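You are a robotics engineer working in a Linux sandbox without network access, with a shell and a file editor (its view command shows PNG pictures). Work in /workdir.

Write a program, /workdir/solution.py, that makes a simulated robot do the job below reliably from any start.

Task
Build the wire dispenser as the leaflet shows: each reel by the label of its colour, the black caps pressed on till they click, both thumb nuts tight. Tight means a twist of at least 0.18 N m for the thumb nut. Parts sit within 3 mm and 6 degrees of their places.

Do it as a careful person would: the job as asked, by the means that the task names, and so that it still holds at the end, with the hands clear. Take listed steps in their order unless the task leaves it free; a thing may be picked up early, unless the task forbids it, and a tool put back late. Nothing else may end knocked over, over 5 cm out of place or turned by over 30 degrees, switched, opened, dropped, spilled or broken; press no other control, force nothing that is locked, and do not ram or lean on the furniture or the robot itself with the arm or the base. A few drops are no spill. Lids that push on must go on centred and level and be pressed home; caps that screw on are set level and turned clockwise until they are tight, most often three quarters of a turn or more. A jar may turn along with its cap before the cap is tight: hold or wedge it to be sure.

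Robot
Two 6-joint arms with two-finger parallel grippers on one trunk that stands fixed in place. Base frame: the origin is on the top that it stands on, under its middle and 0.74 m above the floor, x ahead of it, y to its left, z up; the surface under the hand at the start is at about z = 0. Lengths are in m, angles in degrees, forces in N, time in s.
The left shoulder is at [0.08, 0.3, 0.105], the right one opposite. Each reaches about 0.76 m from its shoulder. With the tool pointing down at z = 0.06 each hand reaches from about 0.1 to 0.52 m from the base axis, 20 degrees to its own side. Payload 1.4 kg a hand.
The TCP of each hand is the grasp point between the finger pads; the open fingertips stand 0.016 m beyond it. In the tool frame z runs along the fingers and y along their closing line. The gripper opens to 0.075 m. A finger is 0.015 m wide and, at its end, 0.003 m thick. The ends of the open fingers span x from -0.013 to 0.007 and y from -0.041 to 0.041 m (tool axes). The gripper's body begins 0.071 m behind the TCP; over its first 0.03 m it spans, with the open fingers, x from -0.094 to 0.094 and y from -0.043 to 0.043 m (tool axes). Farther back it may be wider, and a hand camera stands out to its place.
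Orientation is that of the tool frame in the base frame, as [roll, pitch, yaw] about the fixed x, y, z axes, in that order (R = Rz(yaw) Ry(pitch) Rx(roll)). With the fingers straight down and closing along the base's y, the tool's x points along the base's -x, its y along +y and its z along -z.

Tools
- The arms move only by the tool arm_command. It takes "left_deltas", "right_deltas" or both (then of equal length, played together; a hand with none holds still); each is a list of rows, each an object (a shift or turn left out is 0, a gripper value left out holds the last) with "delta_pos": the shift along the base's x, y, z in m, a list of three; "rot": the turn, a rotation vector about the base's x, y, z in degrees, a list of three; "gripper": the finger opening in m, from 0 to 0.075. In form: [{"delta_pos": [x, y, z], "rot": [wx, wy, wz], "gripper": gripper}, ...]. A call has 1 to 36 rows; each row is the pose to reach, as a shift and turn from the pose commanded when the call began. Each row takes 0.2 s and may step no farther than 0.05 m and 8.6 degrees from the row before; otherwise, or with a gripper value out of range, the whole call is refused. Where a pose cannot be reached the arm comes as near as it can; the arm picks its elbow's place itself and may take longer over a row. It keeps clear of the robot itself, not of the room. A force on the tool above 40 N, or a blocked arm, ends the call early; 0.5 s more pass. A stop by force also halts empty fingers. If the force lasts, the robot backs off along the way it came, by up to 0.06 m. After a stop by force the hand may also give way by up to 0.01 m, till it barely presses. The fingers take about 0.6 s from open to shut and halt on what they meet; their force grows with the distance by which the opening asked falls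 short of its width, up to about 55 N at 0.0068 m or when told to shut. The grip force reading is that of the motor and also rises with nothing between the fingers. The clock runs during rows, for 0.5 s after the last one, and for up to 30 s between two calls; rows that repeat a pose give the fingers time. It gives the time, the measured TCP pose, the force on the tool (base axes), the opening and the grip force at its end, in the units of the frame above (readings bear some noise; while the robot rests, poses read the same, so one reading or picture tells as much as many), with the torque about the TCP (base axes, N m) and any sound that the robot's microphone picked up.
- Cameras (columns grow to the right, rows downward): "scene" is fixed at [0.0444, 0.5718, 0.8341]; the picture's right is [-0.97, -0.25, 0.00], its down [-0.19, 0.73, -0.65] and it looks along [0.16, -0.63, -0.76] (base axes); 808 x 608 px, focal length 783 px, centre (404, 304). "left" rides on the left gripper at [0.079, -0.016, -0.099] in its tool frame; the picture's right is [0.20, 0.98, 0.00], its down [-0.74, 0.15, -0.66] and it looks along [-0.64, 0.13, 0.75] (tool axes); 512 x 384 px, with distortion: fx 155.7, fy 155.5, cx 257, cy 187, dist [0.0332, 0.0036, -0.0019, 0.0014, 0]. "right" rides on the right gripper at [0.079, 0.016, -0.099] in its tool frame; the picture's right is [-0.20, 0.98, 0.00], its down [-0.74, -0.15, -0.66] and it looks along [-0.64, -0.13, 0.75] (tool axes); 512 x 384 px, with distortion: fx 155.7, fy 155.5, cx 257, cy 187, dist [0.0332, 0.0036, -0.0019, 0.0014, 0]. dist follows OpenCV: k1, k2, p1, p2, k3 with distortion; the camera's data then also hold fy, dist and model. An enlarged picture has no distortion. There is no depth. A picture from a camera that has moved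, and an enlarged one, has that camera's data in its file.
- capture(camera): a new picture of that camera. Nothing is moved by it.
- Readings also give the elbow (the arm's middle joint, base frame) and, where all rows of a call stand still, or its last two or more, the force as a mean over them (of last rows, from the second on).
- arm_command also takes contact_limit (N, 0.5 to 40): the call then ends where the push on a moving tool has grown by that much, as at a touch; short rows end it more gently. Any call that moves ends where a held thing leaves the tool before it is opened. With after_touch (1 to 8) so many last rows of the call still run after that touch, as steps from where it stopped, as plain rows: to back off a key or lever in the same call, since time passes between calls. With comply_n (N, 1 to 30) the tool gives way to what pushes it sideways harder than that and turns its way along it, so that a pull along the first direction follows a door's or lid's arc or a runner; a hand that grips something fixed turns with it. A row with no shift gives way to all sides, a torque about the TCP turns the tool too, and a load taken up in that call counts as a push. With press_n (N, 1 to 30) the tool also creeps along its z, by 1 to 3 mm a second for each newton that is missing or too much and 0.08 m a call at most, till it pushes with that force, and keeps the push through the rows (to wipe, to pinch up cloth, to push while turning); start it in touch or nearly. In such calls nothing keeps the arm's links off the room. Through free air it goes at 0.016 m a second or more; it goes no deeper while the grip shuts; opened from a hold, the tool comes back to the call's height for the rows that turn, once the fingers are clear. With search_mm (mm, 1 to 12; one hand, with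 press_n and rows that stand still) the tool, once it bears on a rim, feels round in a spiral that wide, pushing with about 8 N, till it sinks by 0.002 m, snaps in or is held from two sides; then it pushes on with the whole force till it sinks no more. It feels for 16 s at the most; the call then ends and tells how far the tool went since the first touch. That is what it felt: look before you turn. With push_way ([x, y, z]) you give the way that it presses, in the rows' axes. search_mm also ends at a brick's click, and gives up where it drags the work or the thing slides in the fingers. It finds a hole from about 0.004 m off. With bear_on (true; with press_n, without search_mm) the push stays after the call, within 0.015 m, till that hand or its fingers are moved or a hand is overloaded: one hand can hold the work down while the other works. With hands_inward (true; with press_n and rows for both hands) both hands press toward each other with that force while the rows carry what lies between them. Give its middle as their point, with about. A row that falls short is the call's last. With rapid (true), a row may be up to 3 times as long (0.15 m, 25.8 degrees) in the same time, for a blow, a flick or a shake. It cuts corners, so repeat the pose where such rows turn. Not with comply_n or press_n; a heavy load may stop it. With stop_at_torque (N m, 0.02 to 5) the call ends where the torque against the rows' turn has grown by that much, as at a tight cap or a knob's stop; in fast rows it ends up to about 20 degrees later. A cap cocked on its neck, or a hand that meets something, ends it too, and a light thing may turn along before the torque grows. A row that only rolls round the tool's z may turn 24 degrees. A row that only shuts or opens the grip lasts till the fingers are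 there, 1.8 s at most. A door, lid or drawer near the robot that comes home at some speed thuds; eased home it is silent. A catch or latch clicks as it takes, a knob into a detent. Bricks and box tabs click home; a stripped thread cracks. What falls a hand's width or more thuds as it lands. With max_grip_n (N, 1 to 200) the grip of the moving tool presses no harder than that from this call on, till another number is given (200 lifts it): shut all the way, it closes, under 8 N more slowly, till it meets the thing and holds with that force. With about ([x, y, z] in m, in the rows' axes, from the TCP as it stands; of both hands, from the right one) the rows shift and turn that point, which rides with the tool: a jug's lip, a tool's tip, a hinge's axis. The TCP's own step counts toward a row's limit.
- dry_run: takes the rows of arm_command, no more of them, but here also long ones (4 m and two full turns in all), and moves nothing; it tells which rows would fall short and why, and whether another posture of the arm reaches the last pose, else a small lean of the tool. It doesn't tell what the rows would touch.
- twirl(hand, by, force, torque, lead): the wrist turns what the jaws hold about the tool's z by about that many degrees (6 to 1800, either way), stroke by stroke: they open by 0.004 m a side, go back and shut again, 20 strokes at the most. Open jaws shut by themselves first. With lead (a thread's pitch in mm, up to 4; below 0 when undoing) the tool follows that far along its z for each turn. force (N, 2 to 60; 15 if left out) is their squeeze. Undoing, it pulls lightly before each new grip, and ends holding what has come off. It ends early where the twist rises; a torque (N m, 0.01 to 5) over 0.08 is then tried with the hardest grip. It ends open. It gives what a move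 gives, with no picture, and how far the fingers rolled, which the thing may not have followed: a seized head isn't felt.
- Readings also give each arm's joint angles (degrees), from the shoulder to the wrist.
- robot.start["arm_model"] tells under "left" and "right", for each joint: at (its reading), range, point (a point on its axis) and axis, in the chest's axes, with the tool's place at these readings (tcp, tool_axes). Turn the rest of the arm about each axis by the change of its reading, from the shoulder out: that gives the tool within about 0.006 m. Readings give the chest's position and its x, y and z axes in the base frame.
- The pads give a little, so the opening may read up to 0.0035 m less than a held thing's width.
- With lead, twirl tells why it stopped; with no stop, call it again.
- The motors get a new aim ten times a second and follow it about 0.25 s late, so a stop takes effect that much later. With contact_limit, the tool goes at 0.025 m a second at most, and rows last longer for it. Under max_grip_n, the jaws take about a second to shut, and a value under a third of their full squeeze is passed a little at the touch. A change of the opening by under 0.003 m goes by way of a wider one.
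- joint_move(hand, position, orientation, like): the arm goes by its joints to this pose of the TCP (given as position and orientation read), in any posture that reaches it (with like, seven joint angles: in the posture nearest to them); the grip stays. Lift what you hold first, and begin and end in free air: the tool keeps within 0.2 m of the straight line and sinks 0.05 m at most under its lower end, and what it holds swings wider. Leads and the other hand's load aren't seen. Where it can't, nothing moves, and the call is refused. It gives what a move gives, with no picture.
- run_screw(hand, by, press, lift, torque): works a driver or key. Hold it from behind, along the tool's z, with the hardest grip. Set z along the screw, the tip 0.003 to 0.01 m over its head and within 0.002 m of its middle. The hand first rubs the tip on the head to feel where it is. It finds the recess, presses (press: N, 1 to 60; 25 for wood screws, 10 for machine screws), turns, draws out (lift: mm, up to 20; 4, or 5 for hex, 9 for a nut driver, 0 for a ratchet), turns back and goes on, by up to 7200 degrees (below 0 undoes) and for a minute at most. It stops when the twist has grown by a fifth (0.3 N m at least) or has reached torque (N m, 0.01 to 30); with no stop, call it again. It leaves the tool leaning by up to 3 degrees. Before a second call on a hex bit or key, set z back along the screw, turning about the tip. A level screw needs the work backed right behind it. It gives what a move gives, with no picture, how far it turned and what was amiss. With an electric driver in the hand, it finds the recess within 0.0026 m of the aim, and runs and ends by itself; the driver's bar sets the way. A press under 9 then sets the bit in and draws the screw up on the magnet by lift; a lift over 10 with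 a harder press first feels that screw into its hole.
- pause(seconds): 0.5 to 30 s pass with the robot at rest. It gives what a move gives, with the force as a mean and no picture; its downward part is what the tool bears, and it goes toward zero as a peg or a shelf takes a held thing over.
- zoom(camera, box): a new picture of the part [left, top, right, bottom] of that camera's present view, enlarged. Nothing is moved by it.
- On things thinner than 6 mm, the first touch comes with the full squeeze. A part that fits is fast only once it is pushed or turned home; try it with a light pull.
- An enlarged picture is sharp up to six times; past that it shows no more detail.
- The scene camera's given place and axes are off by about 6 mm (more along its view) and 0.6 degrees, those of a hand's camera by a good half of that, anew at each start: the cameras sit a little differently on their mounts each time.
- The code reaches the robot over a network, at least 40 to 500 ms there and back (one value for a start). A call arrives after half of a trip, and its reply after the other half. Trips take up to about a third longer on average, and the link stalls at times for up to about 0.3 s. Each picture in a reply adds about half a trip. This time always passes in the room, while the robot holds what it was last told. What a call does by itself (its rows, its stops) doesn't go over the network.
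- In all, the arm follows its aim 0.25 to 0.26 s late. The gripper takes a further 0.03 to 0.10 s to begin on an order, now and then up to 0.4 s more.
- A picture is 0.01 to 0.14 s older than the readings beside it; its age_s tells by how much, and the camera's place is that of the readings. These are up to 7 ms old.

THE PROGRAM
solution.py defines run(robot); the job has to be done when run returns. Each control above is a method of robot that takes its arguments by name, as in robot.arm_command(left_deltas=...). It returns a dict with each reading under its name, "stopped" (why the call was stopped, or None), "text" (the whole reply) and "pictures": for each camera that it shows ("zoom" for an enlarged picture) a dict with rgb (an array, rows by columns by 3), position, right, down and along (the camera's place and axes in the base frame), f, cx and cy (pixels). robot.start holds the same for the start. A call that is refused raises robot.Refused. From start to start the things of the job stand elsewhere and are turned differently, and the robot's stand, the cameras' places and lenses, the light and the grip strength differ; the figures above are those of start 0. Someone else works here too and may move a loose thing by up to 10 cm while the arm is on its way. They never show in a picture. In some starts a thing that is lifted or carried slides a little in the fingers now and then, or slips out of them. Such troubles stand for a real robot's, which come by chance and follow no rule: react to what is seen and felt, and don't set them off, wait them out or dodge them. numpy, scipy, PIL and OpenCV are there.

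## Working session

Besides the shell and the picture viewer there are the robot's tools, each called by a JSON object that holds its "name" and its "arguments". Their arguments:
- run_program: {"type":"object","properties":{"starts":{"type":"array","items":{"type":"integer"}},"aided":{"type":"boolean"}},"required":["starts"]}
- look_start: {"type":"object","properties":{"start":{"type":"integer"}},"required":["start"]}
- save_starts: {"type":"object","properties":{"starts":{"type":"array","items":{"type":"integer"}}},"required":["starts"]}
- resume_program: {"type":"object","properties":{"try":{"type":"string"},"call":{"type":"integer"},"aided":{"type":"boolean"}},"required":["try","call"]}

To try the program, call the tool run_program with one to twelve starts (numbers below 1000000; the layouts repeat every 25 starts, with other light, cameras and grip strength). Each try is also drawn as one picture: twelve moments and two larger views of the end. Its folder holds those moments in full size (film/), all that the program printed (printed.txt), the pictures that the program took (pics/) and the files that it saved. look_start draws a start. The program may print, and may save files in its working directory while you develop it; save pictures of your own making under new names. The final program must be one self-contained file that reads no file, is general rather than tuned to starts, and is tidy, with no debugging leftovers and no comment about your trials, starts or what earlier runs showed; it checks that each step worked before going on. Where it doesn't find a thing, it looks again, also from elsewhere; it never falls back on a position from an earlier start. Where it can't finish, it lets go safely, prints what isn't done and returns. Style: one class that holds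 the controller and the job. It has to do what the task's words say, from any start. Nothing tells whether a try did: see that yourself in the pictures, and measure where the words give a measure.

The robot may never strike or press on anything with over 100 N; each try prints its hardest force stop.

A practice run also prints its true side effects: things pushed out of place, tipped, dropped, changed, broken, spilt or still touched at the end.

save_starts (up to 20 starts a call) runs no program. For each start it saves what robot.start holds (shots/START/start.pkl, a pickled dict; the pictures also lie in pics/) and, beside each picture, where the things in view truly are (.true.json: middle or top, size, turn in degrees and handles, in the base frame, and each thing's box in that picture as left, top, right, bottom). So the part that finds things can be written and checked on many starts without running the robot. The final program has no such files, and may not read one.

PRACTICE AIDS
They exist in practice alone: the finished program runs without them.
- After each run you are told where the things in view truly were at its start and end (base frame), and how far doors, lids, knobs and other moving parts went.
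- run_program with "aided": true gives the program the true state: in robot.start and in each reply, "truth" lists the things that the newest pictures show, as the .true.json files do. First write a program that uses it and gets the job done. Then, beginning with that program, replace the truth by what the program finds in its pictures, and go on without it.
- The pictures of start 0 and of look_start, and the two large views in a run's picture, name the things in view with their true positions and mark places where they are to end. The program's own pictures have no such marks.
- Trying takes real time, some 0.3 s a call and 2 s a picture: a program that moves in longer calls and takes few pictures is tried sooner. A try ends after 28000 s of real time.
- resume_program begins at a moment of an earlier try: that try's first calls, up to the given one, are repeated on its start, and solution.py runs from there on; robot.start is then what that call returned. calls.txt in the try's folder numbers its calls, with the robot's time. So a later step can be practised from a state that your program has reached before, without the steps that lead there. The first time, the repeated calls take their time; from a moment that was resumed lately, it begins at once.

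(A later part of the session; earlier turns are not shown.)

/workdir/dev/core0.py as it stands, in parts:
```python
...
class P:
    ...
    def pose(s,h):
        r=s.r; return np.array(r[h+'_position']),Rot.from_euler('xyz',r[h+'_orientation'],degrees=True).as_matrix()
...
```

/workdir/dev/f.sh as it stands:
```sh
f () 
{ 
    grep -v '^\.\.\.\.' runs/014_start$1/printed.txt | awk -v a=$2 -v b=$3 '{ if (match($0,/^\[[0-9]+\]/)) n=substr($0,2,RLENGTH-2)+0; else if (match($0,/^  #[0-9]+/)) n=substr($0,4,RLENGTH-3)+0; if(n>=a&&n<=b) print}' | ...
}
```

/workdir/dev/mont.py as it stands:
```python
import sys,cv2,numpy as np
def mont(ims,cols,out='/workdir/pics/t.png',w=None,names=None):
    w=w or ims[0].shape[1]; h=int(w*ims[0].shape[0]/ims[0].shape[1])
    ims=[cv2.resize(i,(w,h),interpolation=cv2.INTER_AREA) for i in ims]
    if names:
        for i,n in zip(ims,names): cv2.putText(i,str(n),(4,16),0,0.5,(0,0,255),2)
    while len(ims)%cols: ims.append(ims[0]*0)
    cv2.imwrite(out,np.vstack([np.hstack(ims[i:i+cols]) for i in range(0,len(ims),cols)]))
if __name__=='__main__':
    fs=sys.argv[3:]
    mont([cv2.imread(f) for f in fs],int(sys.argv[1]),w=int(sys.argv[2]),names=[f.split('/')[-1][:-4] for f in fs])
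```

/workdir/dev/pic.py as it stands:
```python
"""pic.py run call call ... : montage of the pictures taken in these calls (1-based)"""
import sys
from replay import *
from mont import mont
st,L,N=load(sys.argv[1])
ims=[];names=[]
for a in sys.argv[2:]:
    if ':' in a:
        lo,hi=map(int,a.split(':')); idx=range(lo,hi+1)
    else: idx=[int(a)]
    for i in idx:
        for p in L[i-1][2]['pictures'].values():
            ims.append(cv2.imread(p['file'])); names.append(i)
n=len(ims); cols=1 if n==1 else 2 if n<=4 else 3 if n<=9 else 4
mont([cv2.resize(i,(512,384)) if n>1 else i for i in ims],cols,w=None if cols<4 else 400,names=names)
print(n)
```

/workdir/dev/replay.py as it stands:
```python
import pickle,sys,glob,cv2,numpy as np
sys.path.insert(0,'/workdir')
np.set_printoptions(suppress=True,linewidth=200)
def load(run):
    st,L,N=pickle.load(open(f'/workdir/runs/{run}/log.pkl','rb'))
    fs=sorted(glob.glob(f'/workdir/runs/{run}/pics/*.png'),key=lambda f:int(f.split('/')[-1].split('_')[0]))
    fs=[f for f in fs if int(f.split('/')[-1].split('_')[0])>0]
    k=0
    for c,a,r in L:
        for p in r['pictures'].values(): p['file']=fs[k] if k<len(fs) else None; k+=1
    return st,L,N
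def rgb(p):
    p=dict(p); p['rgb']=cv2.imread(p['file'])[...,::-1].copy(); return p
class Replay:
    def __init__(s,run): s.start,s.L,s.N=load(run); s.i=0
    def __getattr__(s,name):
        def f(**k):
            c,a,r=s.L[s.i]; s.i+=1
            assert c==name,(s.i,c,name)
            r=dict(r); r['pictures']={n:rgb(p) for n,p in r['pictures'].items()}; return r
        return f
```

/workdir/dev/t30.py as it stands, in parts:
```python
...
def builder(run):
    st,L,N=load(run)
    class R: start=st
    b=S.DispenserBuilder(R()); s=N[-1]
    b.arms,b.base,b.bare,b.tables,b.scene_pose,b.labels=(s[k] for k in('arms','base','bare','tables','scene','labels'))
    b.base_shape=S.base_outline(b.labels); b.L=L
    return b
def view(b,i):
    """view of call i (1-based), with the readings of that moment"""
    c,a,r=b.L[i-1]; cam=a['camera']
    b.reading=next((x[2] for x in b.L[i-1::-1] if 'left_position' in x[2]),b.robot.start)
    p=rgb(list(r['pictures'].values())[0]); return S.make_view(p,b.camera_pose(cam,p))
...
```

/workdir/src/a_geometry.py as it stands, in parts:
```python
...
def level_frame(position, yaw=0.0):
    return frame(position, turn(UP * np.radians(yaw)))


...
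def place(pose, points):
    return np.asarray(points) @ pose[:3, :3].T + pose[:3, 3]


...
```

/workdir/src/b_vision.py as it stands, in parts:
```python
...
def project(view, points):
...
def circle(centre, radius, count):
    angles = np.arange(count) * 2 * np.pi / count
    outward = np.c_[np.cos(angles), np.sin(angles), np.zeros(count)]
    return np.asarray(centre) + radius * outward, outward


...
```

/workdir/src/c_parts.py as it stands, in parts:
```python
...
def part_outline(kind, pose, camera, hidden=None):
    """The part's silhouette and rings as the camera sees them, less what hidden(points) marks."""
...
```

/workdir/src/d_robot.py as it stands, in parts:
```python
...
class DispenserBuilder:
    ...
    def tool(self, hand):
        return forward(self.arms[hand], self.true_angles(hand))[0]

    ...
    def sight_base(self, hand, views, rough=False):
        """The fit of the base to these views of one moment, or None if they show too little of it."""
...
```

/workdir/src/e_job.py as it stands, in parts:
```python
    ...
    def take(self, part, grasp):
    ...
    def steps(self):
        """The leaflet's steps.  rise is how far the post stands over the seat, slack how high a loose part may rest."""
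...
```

View /workdir/pics/t.png

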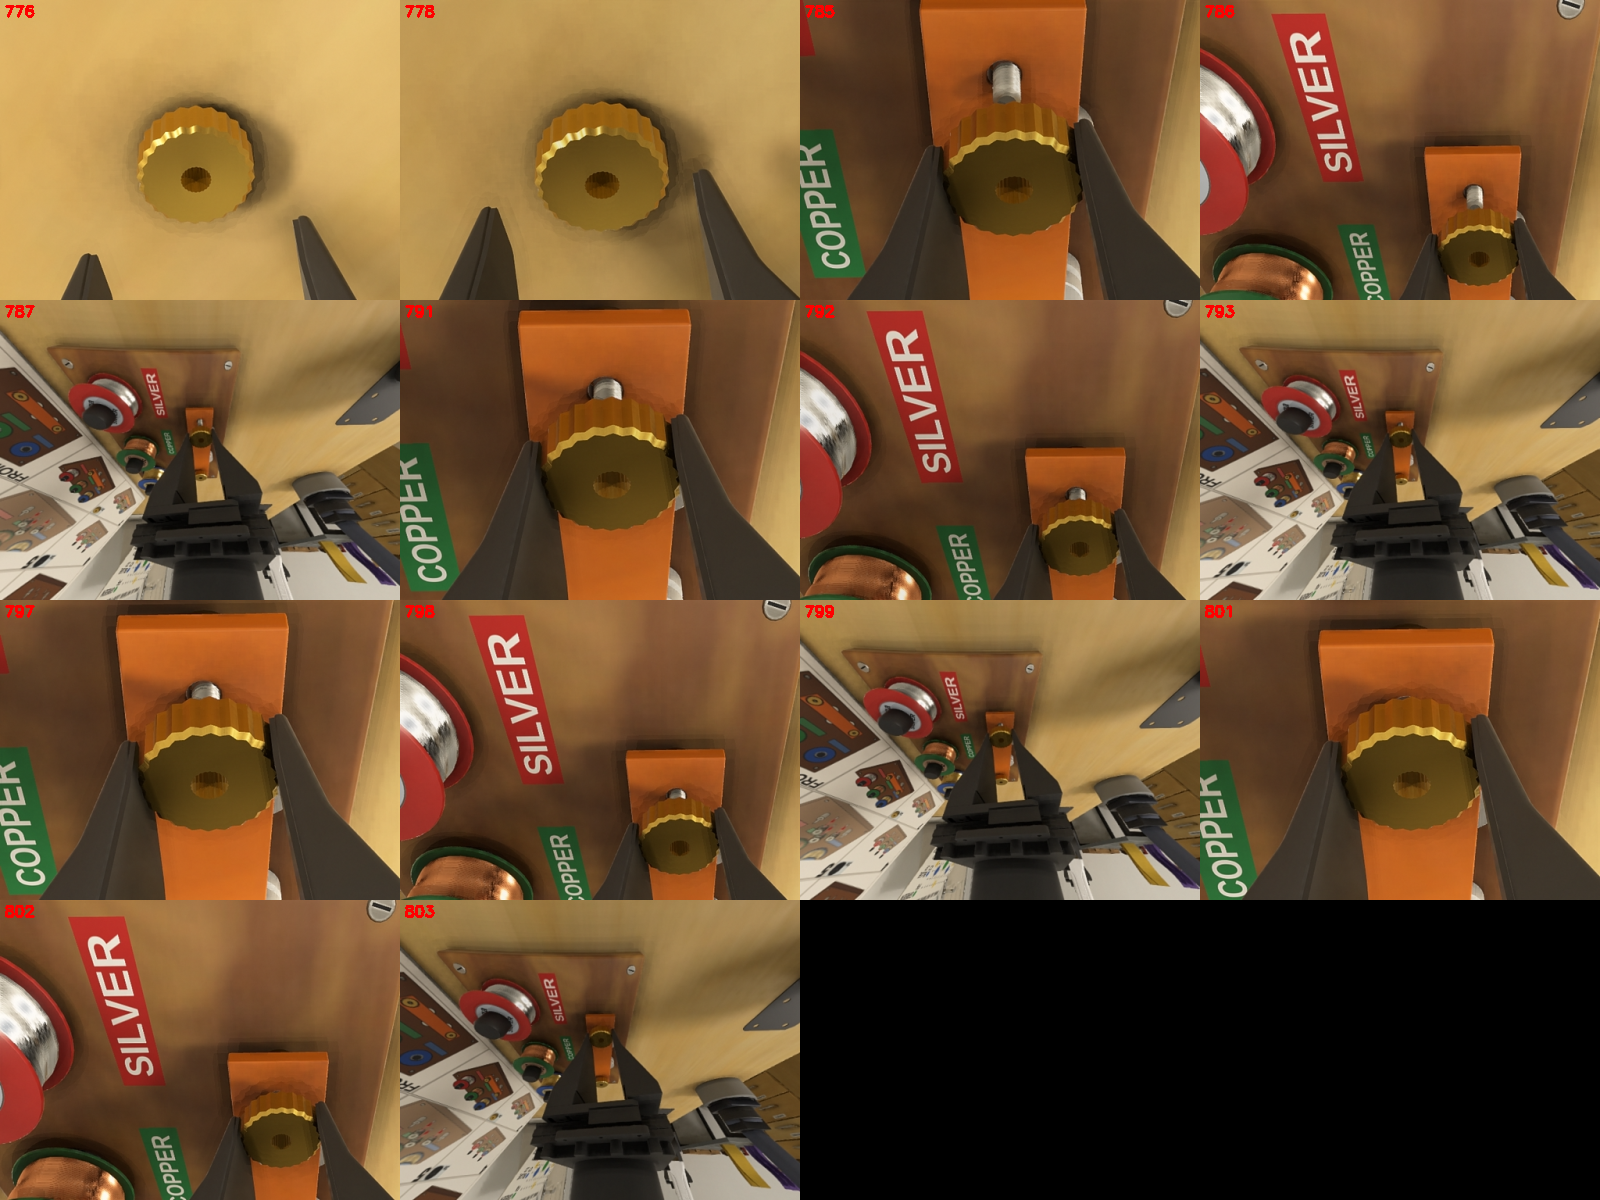

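```bash
cd /workdir && grep -h "arm_command" runs/014_start*/printed.txt | sed 's/^ *#[0-9]* t=[0-9.]* //' | sed 's/-\?[0-9][0-9.]*/N/g' | sort | uniq -c | sort -rn | cut -c1-330 | head -30; . dev/f.sh; f 29 715 830 150 | grep -v "settle\|sight"
```

```text
     60 arm_command: None | the right tool went since the first touch: [N, N, N]
     16 arm_command: None | right hand out of reach, approached as far as the arm can: row N (row N: joint N at its end (N is at the shoulder); short by N m and N degrees)
     11 arm_command: None | heard: snap
      9 arm_command: stopped in row N (right hand): | stopped in row N (right hand): the torque grew by the amount asked; the commanded pose is now the measured one
      5 arm_command: stopped in row N (right hand): | the right tool went since the first touch: [N, N, N] | stopped in row N (right hand): it sank and bears again, or is held from two sides; the commanded pose is now the measured one
      4 arm_command: None | right hand out of reach, approached as far as the arm can: row N (row N: the arm would meet the robot's body; short by N m and N degrees)
      3 arm_command: None | the left tool went since the first touch: [N, N, N]
      2 arm_command: stopped in row N (right hand): | stopped in row N (right hand): the force on the tool passed its limit at N N (the readings are from after the stop); the commanded pose is now the measured one
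      2 arm_command: None | left hand out of reach, approached as far as the arm can: row N (row N: joint N at its end (N is at the shoulder); short by N m and N degrees)
      1 arm_command: stopped in row N (right hand): | the right tool went since the first touch: [N, N, N] | heard: snap | stopped in row N (right hand): it sank and bears again, or is held from two sides; the commanded pose is now the measured one
      1 arm_command: stopped in row N (right hand): | stopped in row N (right hand): the held thing left the tool; the commanded pose is now the measured one
      1 arm_command: stopped in row N (right hand) | stopped in row N (right hand): the torque grew by the amount asked; the commanded pose is now the measured one
      1 arm_command: stopped in row N (right hand) | stopped in row N (right hand): the held thing left the tool; the commanded pose is now the measured one
      1 arm_command: stopped in row N (left hand):  | the left tool went since the first touch: [N, N, N] | stopped in row N (left hand): it sank and bears again, or is held from two sides; the commanded pose is now the measured one
[715] loose thumb nut 0.94 [ 268.5 -530.     1.4] [-0.2 -0.7  1.4] -0.0
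[717] loose thumb nut 0.99 [ 267.5 -530.     2.1] [-1.   0.   0.6] -0.0
[719]     down [-1.   0.   0.3]
[720] take -48 6 0.0249 [-2.7, 2.7, -0.1]
[723] held 0.77 8 [-3.6 -0.1 20. ] [-2.7 -0.1  0.4] [-0. -1.  0.]
[725] line [  1.   -1.7 -22.1] [0. 0. 0.] [-1.3, -0.8, 0.4]
[729] held 0.71 8 [-3.3 -0.1 19.8] [ 0.3 -0.  -0.2] [-0.  -0.2  0. ]
[731] line [ -0.6   0.4 -15.8] [0. 0. 0.] [-0.3, 0.1, 1.1]
[733] held 0.75 8 [-4.2 -0.3 21.1] [-0.9 -0.2  1.3] [-0.  -0.7  0. ]
[735] line [ 0.2 -0.4 -8. ] [0. 0. 0.] [-2.1, -1.5, 6.9]
[739]   stroke 124 [-1.2  5.9 13.1] [-0.1, -0.05, 0.05] [2.1, 0.5, 10.3] 0.0249
[749] seated thumb nut 0.13 [ 0.1 -0.  -1.5] [-0.  0.  0.]
[753] seated thumb nut 0.17 [-0.   0.  12.9] [0. 0. 0.]
[753] LOST thumb nut
[770] survey 
   felt washer:  
   blue reel:  
   green reel:  
   red reel:  
   black cap:  
   nylon roller: 0.60@0.523,-0.135 0.59@0.531,0.058 0.59@0.515,-0.341 0.58@0.547,0.296 0.56@0.528,0.001 
   guard:  
   thumb nut: 0.65@0.293,-0.082
[785] survey 
   felt washer:  
   blue reel:  
   green reel:  
   red reel:  
   black cap:  
   nylon roller: 0.60@0.523,-0.135 0.59@0.531,0.058 0.59@0.515,-0.341 0.58@0.547,0.296 0.57@0.529,0.009 
   guard:  
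   thumb nut: 0.64@0.293,-0.082
[785] pick thumb nut [ 0.293 -0.082  0.018] right 73 6 0.02 direct
[788] loose thumb nut 0.97 [295.8 -79.4  18.7] [ 0.5 -1.   0.7] -0.0
[790] loose thumb nut 1.0 [296.3 -80.7  19.4] [ 0.5 -1.4  0.6] -0.0
[793]     down [-0.  -0.2  0. ]
[794] take 58 6 0.0248 [-2.4, -1.9, -0.7]
[797] held 0.69 8 [-3.9 -0.4 22.5] [-3.6 -0.4  3.2] [-0.  -2.1 -0. ]
[799] line [  1.5  -2.  -20.4] [0. 0. 0.] [1.4, 0.7, 1.6]
[803] held 0.65 8 [-3.7 -0.5 22.2] [ 0.3 -0.1 -0.2] [-0. -0.  0.]
[805] line [ -0.8  -0.3 -14.6] [0. 0. 0.] [0.2, 0.1, 1.4]
[809] held 0.62 8 [-3.6 -0.4 22.1] [ 0.1  0.1 -0.1] [-0.   0.3  0. ]
[811] line [  1.   -0.3 -15.5] [0. 0. 0.] [0.1, -0.1, 0.8]
[815] held 0.65 8 [-3.5 -0.5 22.1] [ 0.1 -0.  -0.1] [-0.   0.1  0. ]
[817] line [ -0.1  -0.1 -14.5] [0. 0. 0.] [-0.8, 0.5, 1.7]
[819] held 0.77 8 [-2.5 -0.4 21. ] [ 1.   0.1 -1.1] [-0.  -0.7  0. ]
[821] line [-0.6  0.8 -8. ] [0. 0. 0.] [1.7, 1.2, 11.1]
[825]   stroke 124 [-2.3  7.2 12.7] [-0.14, -0.06, 0.06] [1.1, 0.6, 11.9] 0.0246
```

```bash
cd /workdir/dev && cat > recs.py <<'EOF'
"""records of held / seated / loose fits from printed.txt"""
from t30 import *
import re,os
KIND={k.name:k for k in S.KINDS}
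def vecs(l): return [np.array(v.split(),float) for v in re.findall(r'\[([-0-9. e]+)\]',l)[1:]]
def records(run):
    b=builder(run); out=[]; kind=None; take=None
    for l in open(f'/workdir/runs/{run}/printed.txt'):
        m=re.match(r'\[(\d+)\] (.*)',l)
        if not m: continue
        n,t=int(m[1]),m[2].strip()
        if t.startswith('====='):
            name=re.match(r'===== (.*?) \[',t)[1]; kind=KIND[name]; xy=vecs(l)[0]
            step=next(s for s in b.steps() if s.kind is kind and np.allclose(s.seat[:2,3],xy,atol=1e-3))
        elif t.startswith('take'): take=dict(call=n,heading=float(t.split()[1]),lean=float(t.split()[2]),grip=None)
        elif t.startswith('held'):
            v=vecs(l); hand=b.L[n-1][1]['camera']
            if take['grip'] is None:
                b.reading=b.L[take['call']-2][2]; tool=b.tool(hand)
                g=np.linalg.inv(tool)@S.level_frame((0,0,0),take['heading']); g[:3,3]=(v[0]-v[1])/1000; take['grip']=g
            out.append(dict(what='held',call=n,kind=kind,step=step,hand=hand,take=take,share=float(t.split()[1]),pos=v[0]))
        elif t.startswith('line'): out[-1]['line']=vecs(l)[0]
        elif t.startswith('seated'):
            out.append(dict(what='seated',call=n,kind=kind,step=step,hand=b.L[n-1][1]['camera'],share=float(t[len('seated '+kind.name):].split()[0]),pos=vecs(l)[0]))
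        elif t.startswith('loose'):
            v=vecs(l); out.append(dict(what='loose',call=n,kind=kind,hand=b.L[n-1][1]['camera'],share=float(t[len('loose '+kind.name):].split()[0]),pos=v[0],guess=v[0]-v[1],yaw=float(t.split()[-1])))
    return b,out
def seat_of(b,r):
    """the seat as seen with the two views before call n"""
    n=r['call']; views=[view(b,n-2),view(b,n-1)]
    fit=b.sight_base(r['hand'],views); return (b.base if fit is None else fit.pose)@r['step'].seat
def draw(v,kind,fit,hidden=None):
    im=v.rgb[...,::-1].astype(np.uint8).copy(); sh=S.part_outline(kind,fit.pose,v.pose[:3,3],hidden)
    ok=fit.on_edge if len(fit.on_edge)==len(sh.points) else np.ones(len(sh.points),bool)
    for p,o in zip(S.project(v,S.place(fit.pose,sh.points)),ok): cv2.circle(im,tuple(np.round(p*8).astype(int)),10,(0,255,0) if o else (255,0,255),-1,cv2.LINE_AA,3)
    return im
S.trace=lambda *a:None
RUNS=['014_start%d'%i for i in (28,29,30,32,33)]
if __name__=='__main__':
    ims=[];names=[]
    for run in RUNS:
        b,R=records(run)
        for r in R:
            if r['kind'] is S.NUT and r['what']!='loose':
                print(run,r['what'],r['call'],r['share'],r['pos'],r.get('line'),r['take']['grip'][:3,3]*1000 if 'take' in r else '')
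                if r['what']=='seated' or r is [q for q in R if q.get('take') is r['take']][-1]: ims.append(view(b,r['call']).rgb[...,::-1].astype(np.uint8)); names.append(f"{run[-2:]} {r['what']} {r['call']}")
    mont(ims,5,w=320,names=names)
EOF
python3 recs.py
```

```text
014_start28 held 630 0.79 [-1.9 -0.1 21.5] [ -0.8   0.6 -21.1] [-0.9  0.  19.5]
014_start28 held 636 0.91 [-1.3  0.  20.7] [  4.1   0.5 -12.8] [-0.9  0.  19.5]
014_start28 held 642 0.77 [-2.8 -0.  22.5] [ -2.3  -1.2 -13.5] [-0.9  0.  19.5]
014_start28 held 648 0.92 [-1.9 -0.1 21.4] [  0.    1.7 -14.3] [-0.9  0.  19.5]
014_start28 held 654 0.87 [-1.4 -0.  20.7] [  3.2   1.1 -14.4] [-0.9  0.  19.5]
014_start28 held 660 0.83 [-1.1  0.1 20.4] [ -0.4  -0.7 -13.1] [-0.9  0.  19.5]
014_start28 held 664 0.88 [-2.  -0.  21.7] [-3.  -1.2 -8.2] [-0.9  0.  19.5]
014_start28 held 668 0.98 [-1.7 -0.1 20.2] [ 0.6 -0.7 -8.8] [-0.9  0.  19.5]
014_start28 held 672 0.98 [-1.3 -0.  19.6] [-0.1  0.3 -8.8] [-0.9  0.  19.5]
014_start28 held 676 0.96 [-0.9  0.  19.1] [ -2.3  -5.9 -13.6] [-0.9  0.  19.5]
014_start28 held 682 0.92 [-0.7  0.1 19. ] [ -0.6   0.4 -11.3] [-0.9  0.  19.5]
014_start28 held 686 1.0 [-0.5  0.2 18.7] [ 3.   1.3 -5.8] [-0.9  0.  19.5]
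014_start28 seated 773 0.97 [-0.2 -0.1  0.2] None 
014_start28 held 785 0.54 [-0.8  0.1 17.8] [  0.5   0.5 -23.1] [ 0.1  0.  18.8]
014_start28 held 791 0.71 [-1.9  0.  19.3] [  0.3  -1.3 -13.4] [ 0.1  0.  18.8]
014_start28 held 797 0.71 [-1.5  0.  18.5] [  0.    0.6 -14.7] [ 0.1  0.  18.8]
014_start28 held 801 0.7 [-2.5 -0.2 19.8] [-0.2 -0.6 -7.9] [ 0.1  0.  18.8]
014_start28 seated 817 0.26 [-0.  -0.  -0.8] None 
014_start28 seated 821 0.27 [ 0.  -0.   7.5] None 
014_start29 held 723 0.77 [-3.6 -0.1 20. ] [  1.   -1.7 -22.1] [-0.9  0.  19.6]
014_start29 held 729 0.71 [-3.3 -0.1 19.8] [ -0.6   0.4 -15.8] [-0.9  0.  19.6]
014_start29 held 733 0.75 [-4.2 -0.3 21.1] [ 0.2 -0.4 -8. ] [-0.9  0.  19.6]
014_start29 seated 749 0.13 [ 0.1 -0.  -1.5] None 
014_start29 seated 753 0.17 [-0.   0.  12.9] None 
014_start29 held 797 0.69 [-3.9 -0.4 22.5] [  1.5  -2.  -20.4] [-0.3  0.  19.3]
014_start29 held 803 0.65 [-3.7 -0.5 22.2] [ -0.8  -0.3 -14.6] [-0.3  0.  19.3]
014_start29 held 809 0.62 [-3.6 -0.4 22.1] [  1.   -0.3 -15.5] [-0.3  0.  19.3]
014_start29 held 815 0.65 [-3.5 -0.5 22.1] [ -0.1  -0.1 -14.5] [-0.3  0.  19.3]
014_start29 held 819 0.77 [-2.5 -0.4 21. ] [-0.6  0.8 -8. ] [-0.3  0.  19.3]
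014_start29 seated 835 0.17 [ 0.  -0.  -1.4] None 
014_start29 seated 839 0.16 [ 0.  -0.  -1.4] None 
014_start29 held 883 0.6 [-2.5  0.2 23.8] [  1.5   0.4 -19.3] [ 0.7  0.  19.4]
014_start29 held 889 0.56 [-2.3  0.3 23.6] [ -0.4   1.1 -13.2] [ 0.7  0.  19.4]
014_start29 held 893 0.6 [-2.5  0.1 22.5] [ -0.5  -0.3 -15.6] [ 0.7  0.  19.4]
014_start29 held 897 0.79 [-1.8 -0.1 21.6] [-1.4 -0.2 -4.6] [ 0.7  0.  19.4]
014_start29 seated 1013 0.57 [ 0.1  0.  -2.2] None 
014_start29 held 1019 0.81 [ 0.5  0.1 19.8] [-0.4 -0.5  3.4] [-0.5  0.  19. ]
014_start29 seated 1136 0.71 [ 0.3  0.  -3.4] None 
014_start29 held 1143 0.73 [ 0.1  0.2 19.3] [-0.4 -0.3  3.2] [ 1.   0.  19.4]
014_start29 seated 1262 0.54 [ 0.1  0.  -2. ] None 
014_start29 seated 1266 0.37 [ 0.1  0.  -0.9] None 
014_start30 held 668 0.79 [ 0.3 -0.3 18.6] [ -0.7   4.  -24.3] [-0.1  0.  18.8]
014_start30 held 674 0.85 [ 0.5 -0.3 18.4] [ -0.4  -0.1 -15.7] [-0.1  0.  18.8]
014_start30 held 678 0.94 [ 0.6 -0.2 18.2] [-0.3  0.9 -6.9] [-0.1  0.  18.8]
014_start30 seated 767 0.89 [-0.4 -0.2 -0.6] None 
014_start30 held 779 0.75 [ 1.1 -0.2 19.8] [  1.5   4.4 -23.8] [ 0.2  0.  20.2]
014_start30 held 785 0.77 [ 2.3 -0.1 17.9] [ -0.    0.4 -15.8] [ 0.2  0.  20.2]
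014_start30 held 789 0.79 [ 1.1 -0.3 20. ] [-0.   0.1 -5.6] [ 0.2  0.  20.2]
014_start30 seated 878 0.73 [-0.2 -0.  -1.5] None 
014_start33 held 789 0.71 [-2.7 -0.1 20. ] [  0.6   1.5 -22.9] [-0.2  0.  19.1]
014_start33 held 795 0.79 [-2.4 -0.  19.7] [ -0.3  -1.5 -15.1] [-0.2  0.  19.1]
014_start33 held 801 0.81 [-2.1  0.  19.3] [ -0.9  -0.6 -14.4] [-0.2  0.  19.1]
014_start33 held 805 0.79 [-3.4 -0.2 20.7] [  0.3  -1.1 -12.5] [-0.2  0.  19.1]
014_start33 held 810 0.77 [-3.  -0.1 20.3] [ -0.2  -0.  -14.2] [-0.2  0.  19.1]
014_start33 held 814 0.74 [-2.6 -0.  19.7] [ -0.3   0.9 -10. ] [-0.2  0.  19.1]
014_start33 held 818 0.74 [-2.3 -0.  15.7] [-0.8  0.2 -7.2] [-0.2  0.  19.1]
014_start33 seated 909 0.84 [-0.  -0.2 -1. ] None 
014_start33 held 923 0.67 [-1.3  0.1 18. ] [ -0.3   1.3 -22.9] [-0.4  0.  19.1]
014_start33 held 928 0.79 [-2.  -0.1 19.1] [  0.5  -1.7 -12.6] [-0.4  0.  19.1]
014_start33 held 934 0.77 [-2.9 -0.2 20. ] [  0.2  -1.5 -11.9] [-0.4  0.  19.1]
014_start33 held 940 0.73 [-2.4 -0.1 19.1] [  0.4  -0.4 -15.3] [-0.4  0.  19.1]
014_start33 held 944 0.79 [-1.7 -0.  18.3] [-0.1 -0.5 -5.9] [-0.4  0.  19.1]
014_start33 seated 1033 0.69 [-0.  -0.1 -1.3] None 
```

View /workdir/pics/t.png

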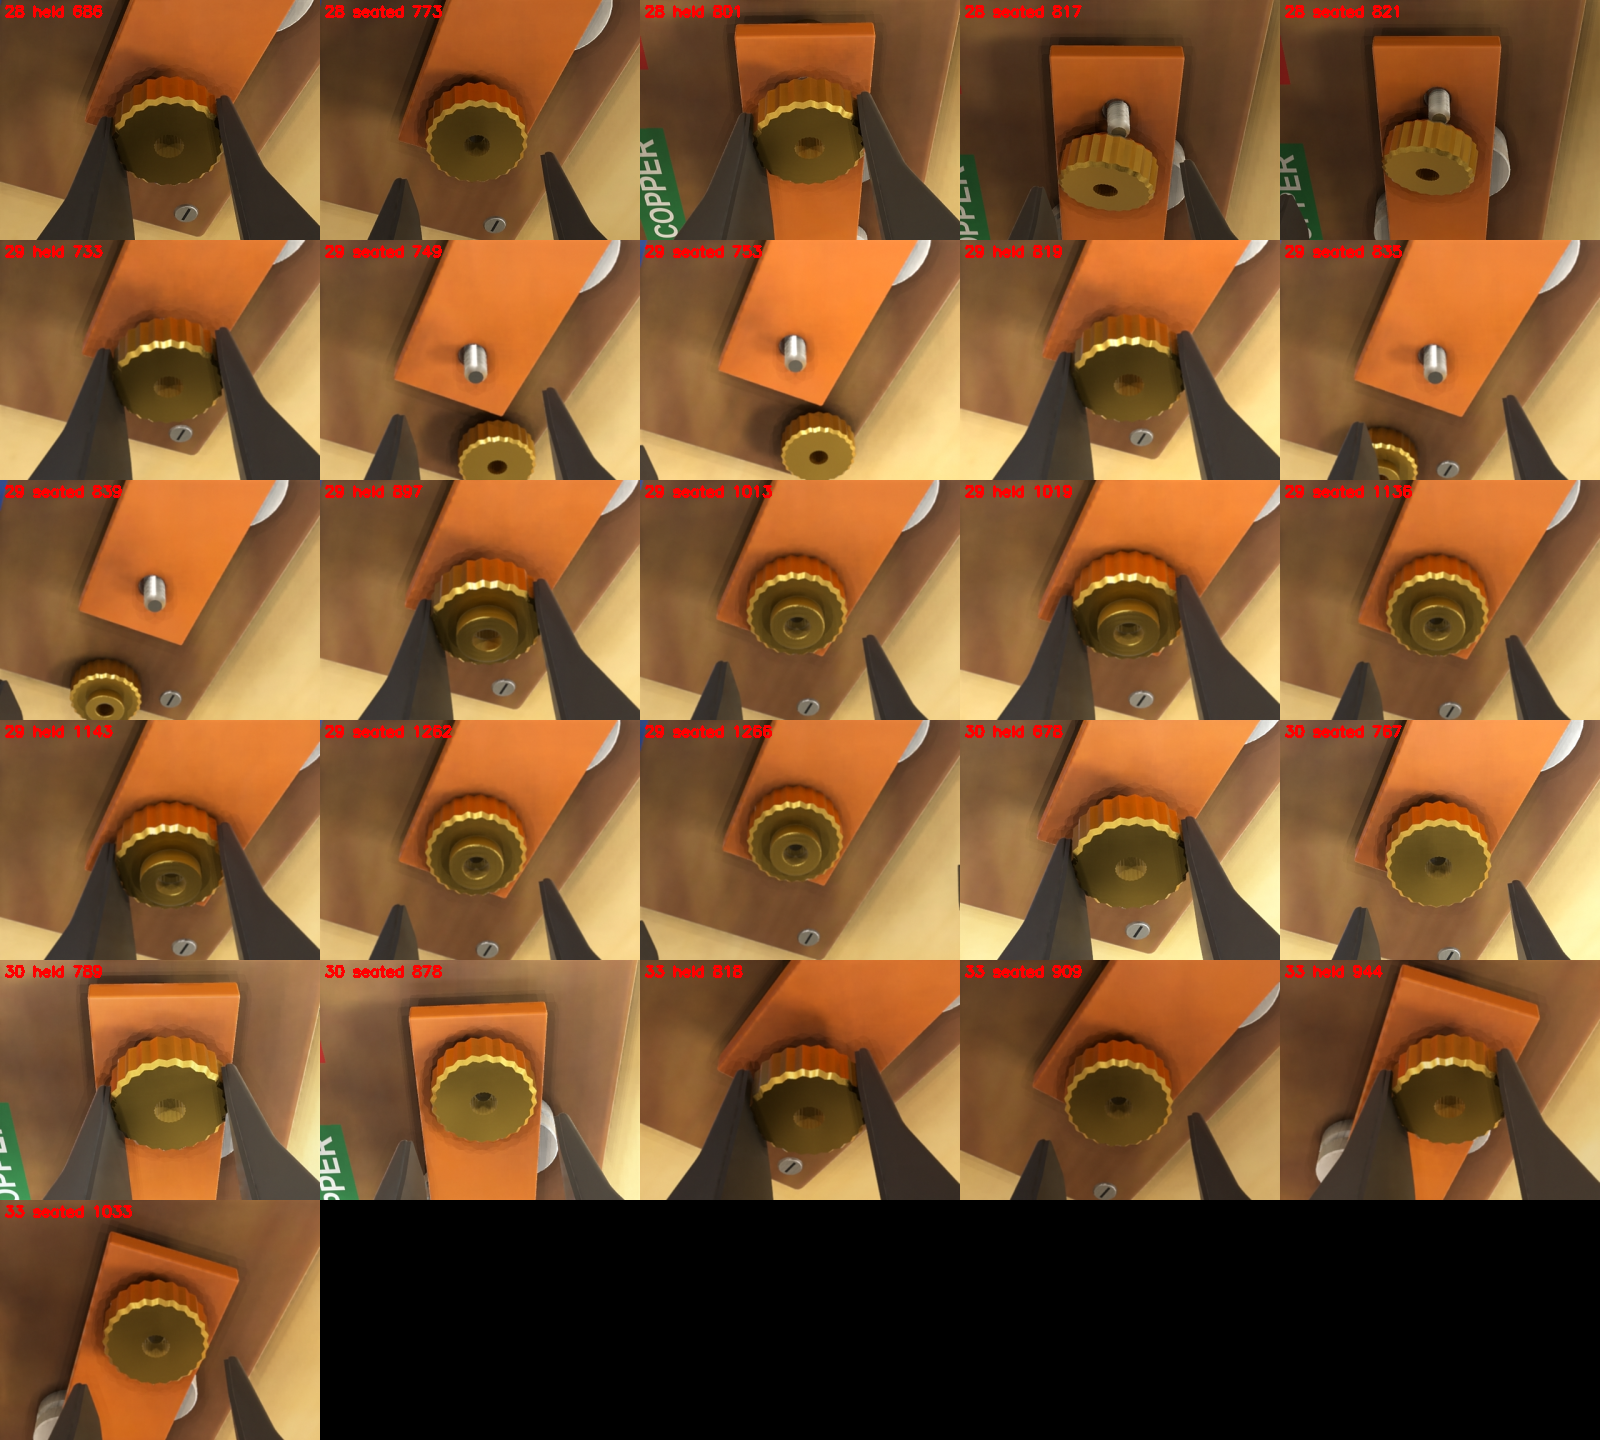

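```bash
cd /workdir && . dev/f.sh; f 28 618 700 170; cd dev; python3 pic.py 014_start28 631:632 637:638 643:644 655:656 687:688
```

```text
[618] seated guard 0.79 [-0.4 -0.1 -0. ] [0.8 0.  0. ]
[618] ===== thumb nut [-0.052  0.062] 1124.6
[618] pick thumb nut [ 0.261 -0.443  0.   ] right -36 6 0.0 direct
[621] loose thumb nut 1.0 [ 261.9 -447.     1.1] [-0.8 -0.7  1.1] -0.0
[623] loose thumb nut 1.0 [ 261.6 -446.2    1.5] [-0.3  0.8  0.4] -0.0
[624]     settle [-0.6  1.4 -0.9]
[625]     settle [-0.7 -0.2  0.5]
[626]     down [-0.3  0.8  0.1]
[627] take -36 6 0.0252 [2.3, -1.7, 4.1]
[630] held 0.79 8 [-1.9 -0.1 21.5] [-1.  -0.1  2. ] [ 0.  -1.5 -0. ]
[632] sight right 102 4 [ 1.26  0.87  1.97 17.08 27.08  2.26] [-2.9  0.1 -1. ] [ 0.13  0.12 -0.  ]
[632] line [ -0.8   0.6 -21.1] [0. 0. 0.] [-0.7, -1.0, 0.4]
[633]     settle [-0.6  0.3 -0.7]
[634]     settle [ 1.2 -0.3  1. ]
[635]     settle [-1.2 -0.1 -0.9]
[636] held 0.91 1 [-1.3  0.  20.7] [ 0.6  0.1 -0.8] [ 0.  -0.5 -0. ]
[638] sight right 28 12 [ 2.48  1.43  4.34 32.87 23.94 16.86] [ 0.2 -0.5  0.3] [ 0.05 -0.   -0.01]
[638] line [  4.1   0.5 -12.8] [0. 0. 0.] [0.2, -0.3, 0.4]
[639]     settle [0.3 0.5 0.1]
[640]     settle [ 0.6  0.4 -0.3]
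[641]     settle [ 0.3 -0.9  0.9]
[642] held 0.77 8 [-2.8 -0.  22.5] [-1.5 -0.   1.8] [-0.  -0.3  0. ]
[644] sight right 115 18 [ 0.46  0.51  1.16 13.08 10.75  2.03] [-2.6 -1.  -0.2] [ 0.21  0.15 -0.1 ]
[644] line [ -2.3  -1.2 -13.5] [0. 0. 0.] [-0.9, -1.0, 2.1]
[645]     settle [ 0.2 -0.7 -0.1]
[646]     settle [-0.5  0.9  0. ]
[647]     settle [-0.7 -0.5 -0.7]
[648] held 0.92 1 [-1.9 -0.1 21.4] [ 0.9 -0.1 -1.1] [ 0.  -0.4 -0. ]
[650] sight right 117 19 [ 0.39  0.45  1.13 11.5   8.42  2.11] [-2.7 -0.8 -0.2] [ 0.23  0.14 -0.05]
[650] line [  0.    1.7 -14.3] [0. 0. 0.] [-0.8, -1.3, -0.3]
[651]     settle [-0.2  0.4  0.9]
[652]     settle [ 0.5  0.  -0.2]
[653]     settle [-0.5 -0.1 -0.1]
[654] held 0.87 1 [-1.4 -0.  20.7] [ 0.5  0.1 -0.7] [ 0.   0.4 -0. ]
[656] sight right 29 14 [ 2.34  1.2   4.11 32.24 23.13 13.38] [ 0.8 -0.7  0.5] [ 0.06 -0.01 -0.08]
[656] line [  3.2   1.1 -14.4] [0. 0. 0.] [-1.2, -0.1, 1.0]
[657]     settle [ 0.5  0.4 -0.1]
[658]     settle [-0.5 -0.4  0.3]
[659]     settle [ 0.2  0.9 -1.1]
[660] held 0.83 8 [-1.1  0.1 20.4] [ 0.2  0.1 -0.3] [ 0.   0.3 -0. ]
[662] sight right 30 15 [ 2.24  1.42  3.99 29.61 24.75 19.6 ] [ 0.  -0.1  0.7] [ 0.04  0.03 -0.06]
[662] line [ -0.4  -0.7 -13.1] [0. 0. 0.] [-0.8, 0.0, 1.2]
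[664] held 0.88 2 [-2.  -0.  21.7] [-0.9 -0.1  1.3] [ 0.  -0.4 -0. ]
[666] sight right 115 18 [ 0.27  0.38  0.96 10.86  6.64  1.89] [-3.2 -0.6 -0.3] [ 0.24  0.15 -0.  ]
[666] line [-3.  -1.2 -8.2] [0. 0. 0.] [-0.3, -0.2, 6.7]
  #667 t=1223.3 arm_command: None | the right tool went since the first touch: [-0.0001, -0.0003, -0.0005]
[668] held 0.98 1 [-1.7 -0.1 20.2] [ 0.3 -0.  -1.5] [-0.  -1.3  0. ]
[670] sight right 36 10 [ 0.49  0.56  1.96 20.1  11.67  5.74] [ 1.5 -0.7  0.3] [0.   0.02 0.15]
[670] line [ 0.6 -0.7 -8.8] [-3.9 -1.3  0. ] [1.4, 0.2, 6.5]
  #671 t=1241.3 arm_command: None | the right tool went since the first touch: [0.0, 0.0004, 0.0]
[672] held 0.98 1 [-1.3 -0.  19.6] [ 0.4  0.  -0.6] [-0.  -0.1  0. ]
[674] sight right 33 7 [ 0.67  0.66  3.26 27.99 18.2   4.58] [ 1.5 -0.8  0.1] [-0.01 -0.01  0.03]
[674] line [-0.1  0.3 -8.8] [0. 0. 0.] [-3.2, -1.7, 8.5]
[676] held 0.96 1 [-0.9  0.  19.1] [ 0.3  0.  -0.5] [ 0.  0. -0.]
[678] sight right 98 5 [ 1.02  0.76  2.09 17.45 27.92  2.28] [-3.1 -0.6 -0.7] [ 0.13  0.08 -0.11]
[678] line [ -2.3  -5.9 -13.6] [-4.5 -2.6  0. ] [-1.6, -0.7, -2.5]
[679]     settle [-1.9  0.7  2.7]
[680]     settle [0.8 0.2 1.2]
[681]     settle [ 0.5 -0.6 -2.2]
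[682] held 0.92 1 [-0.7  0.1 19. ] [ 0.2  0.1 -0.1] [-0.   0.6  0. ]
[684] sight right 114 16 [ 0.39  0.44  1.07 12.73  9.12  2.35] [-3.1 -0.7 -0.4] [ 0.22  0.16 -0.05]
[684] line [ -0.6   0.4 -11.3] [0. 0. 0.] [-2.2, -1.8, -1.6]
[686] held 1.0 1 [-0.5  0.2 18.7] [ 0.2  0.1 -0.4] [ 0.  -0.4 -0. ]
[688] sight right 33 15 [ 2.67  1.6   3.78 24.06 27.65 20.76] [-1.2 -1.3 -0.1] [0.03 0.06 0.01]
[688] line [ 3.   1.3 -5.8] [0. 0. 0.] [0.8, 1.7, 12.6]
[690] sight right 26 9 [ 3.42  2.38  4.97 31.62 55.34 37.33] [-0.5 -1.2  0. ] [ 0.01  0.07 -0.1 ]
[692]   stroke 125 [-3.4  1.5  7.7] [0.12, -0.04, 0.09] [1.2, -3.6, 12.3] 0.0245
[695]     settle [-0.1 -1.7  2.4]
[696]     settle [-0.2 -0.3 -0.5]
[698]   stroke 126 [-3.3  1.7  2.7] [0.33, -0.38, 0.03] [-4.3, -4.2, 0.0] 0.0248
10
```

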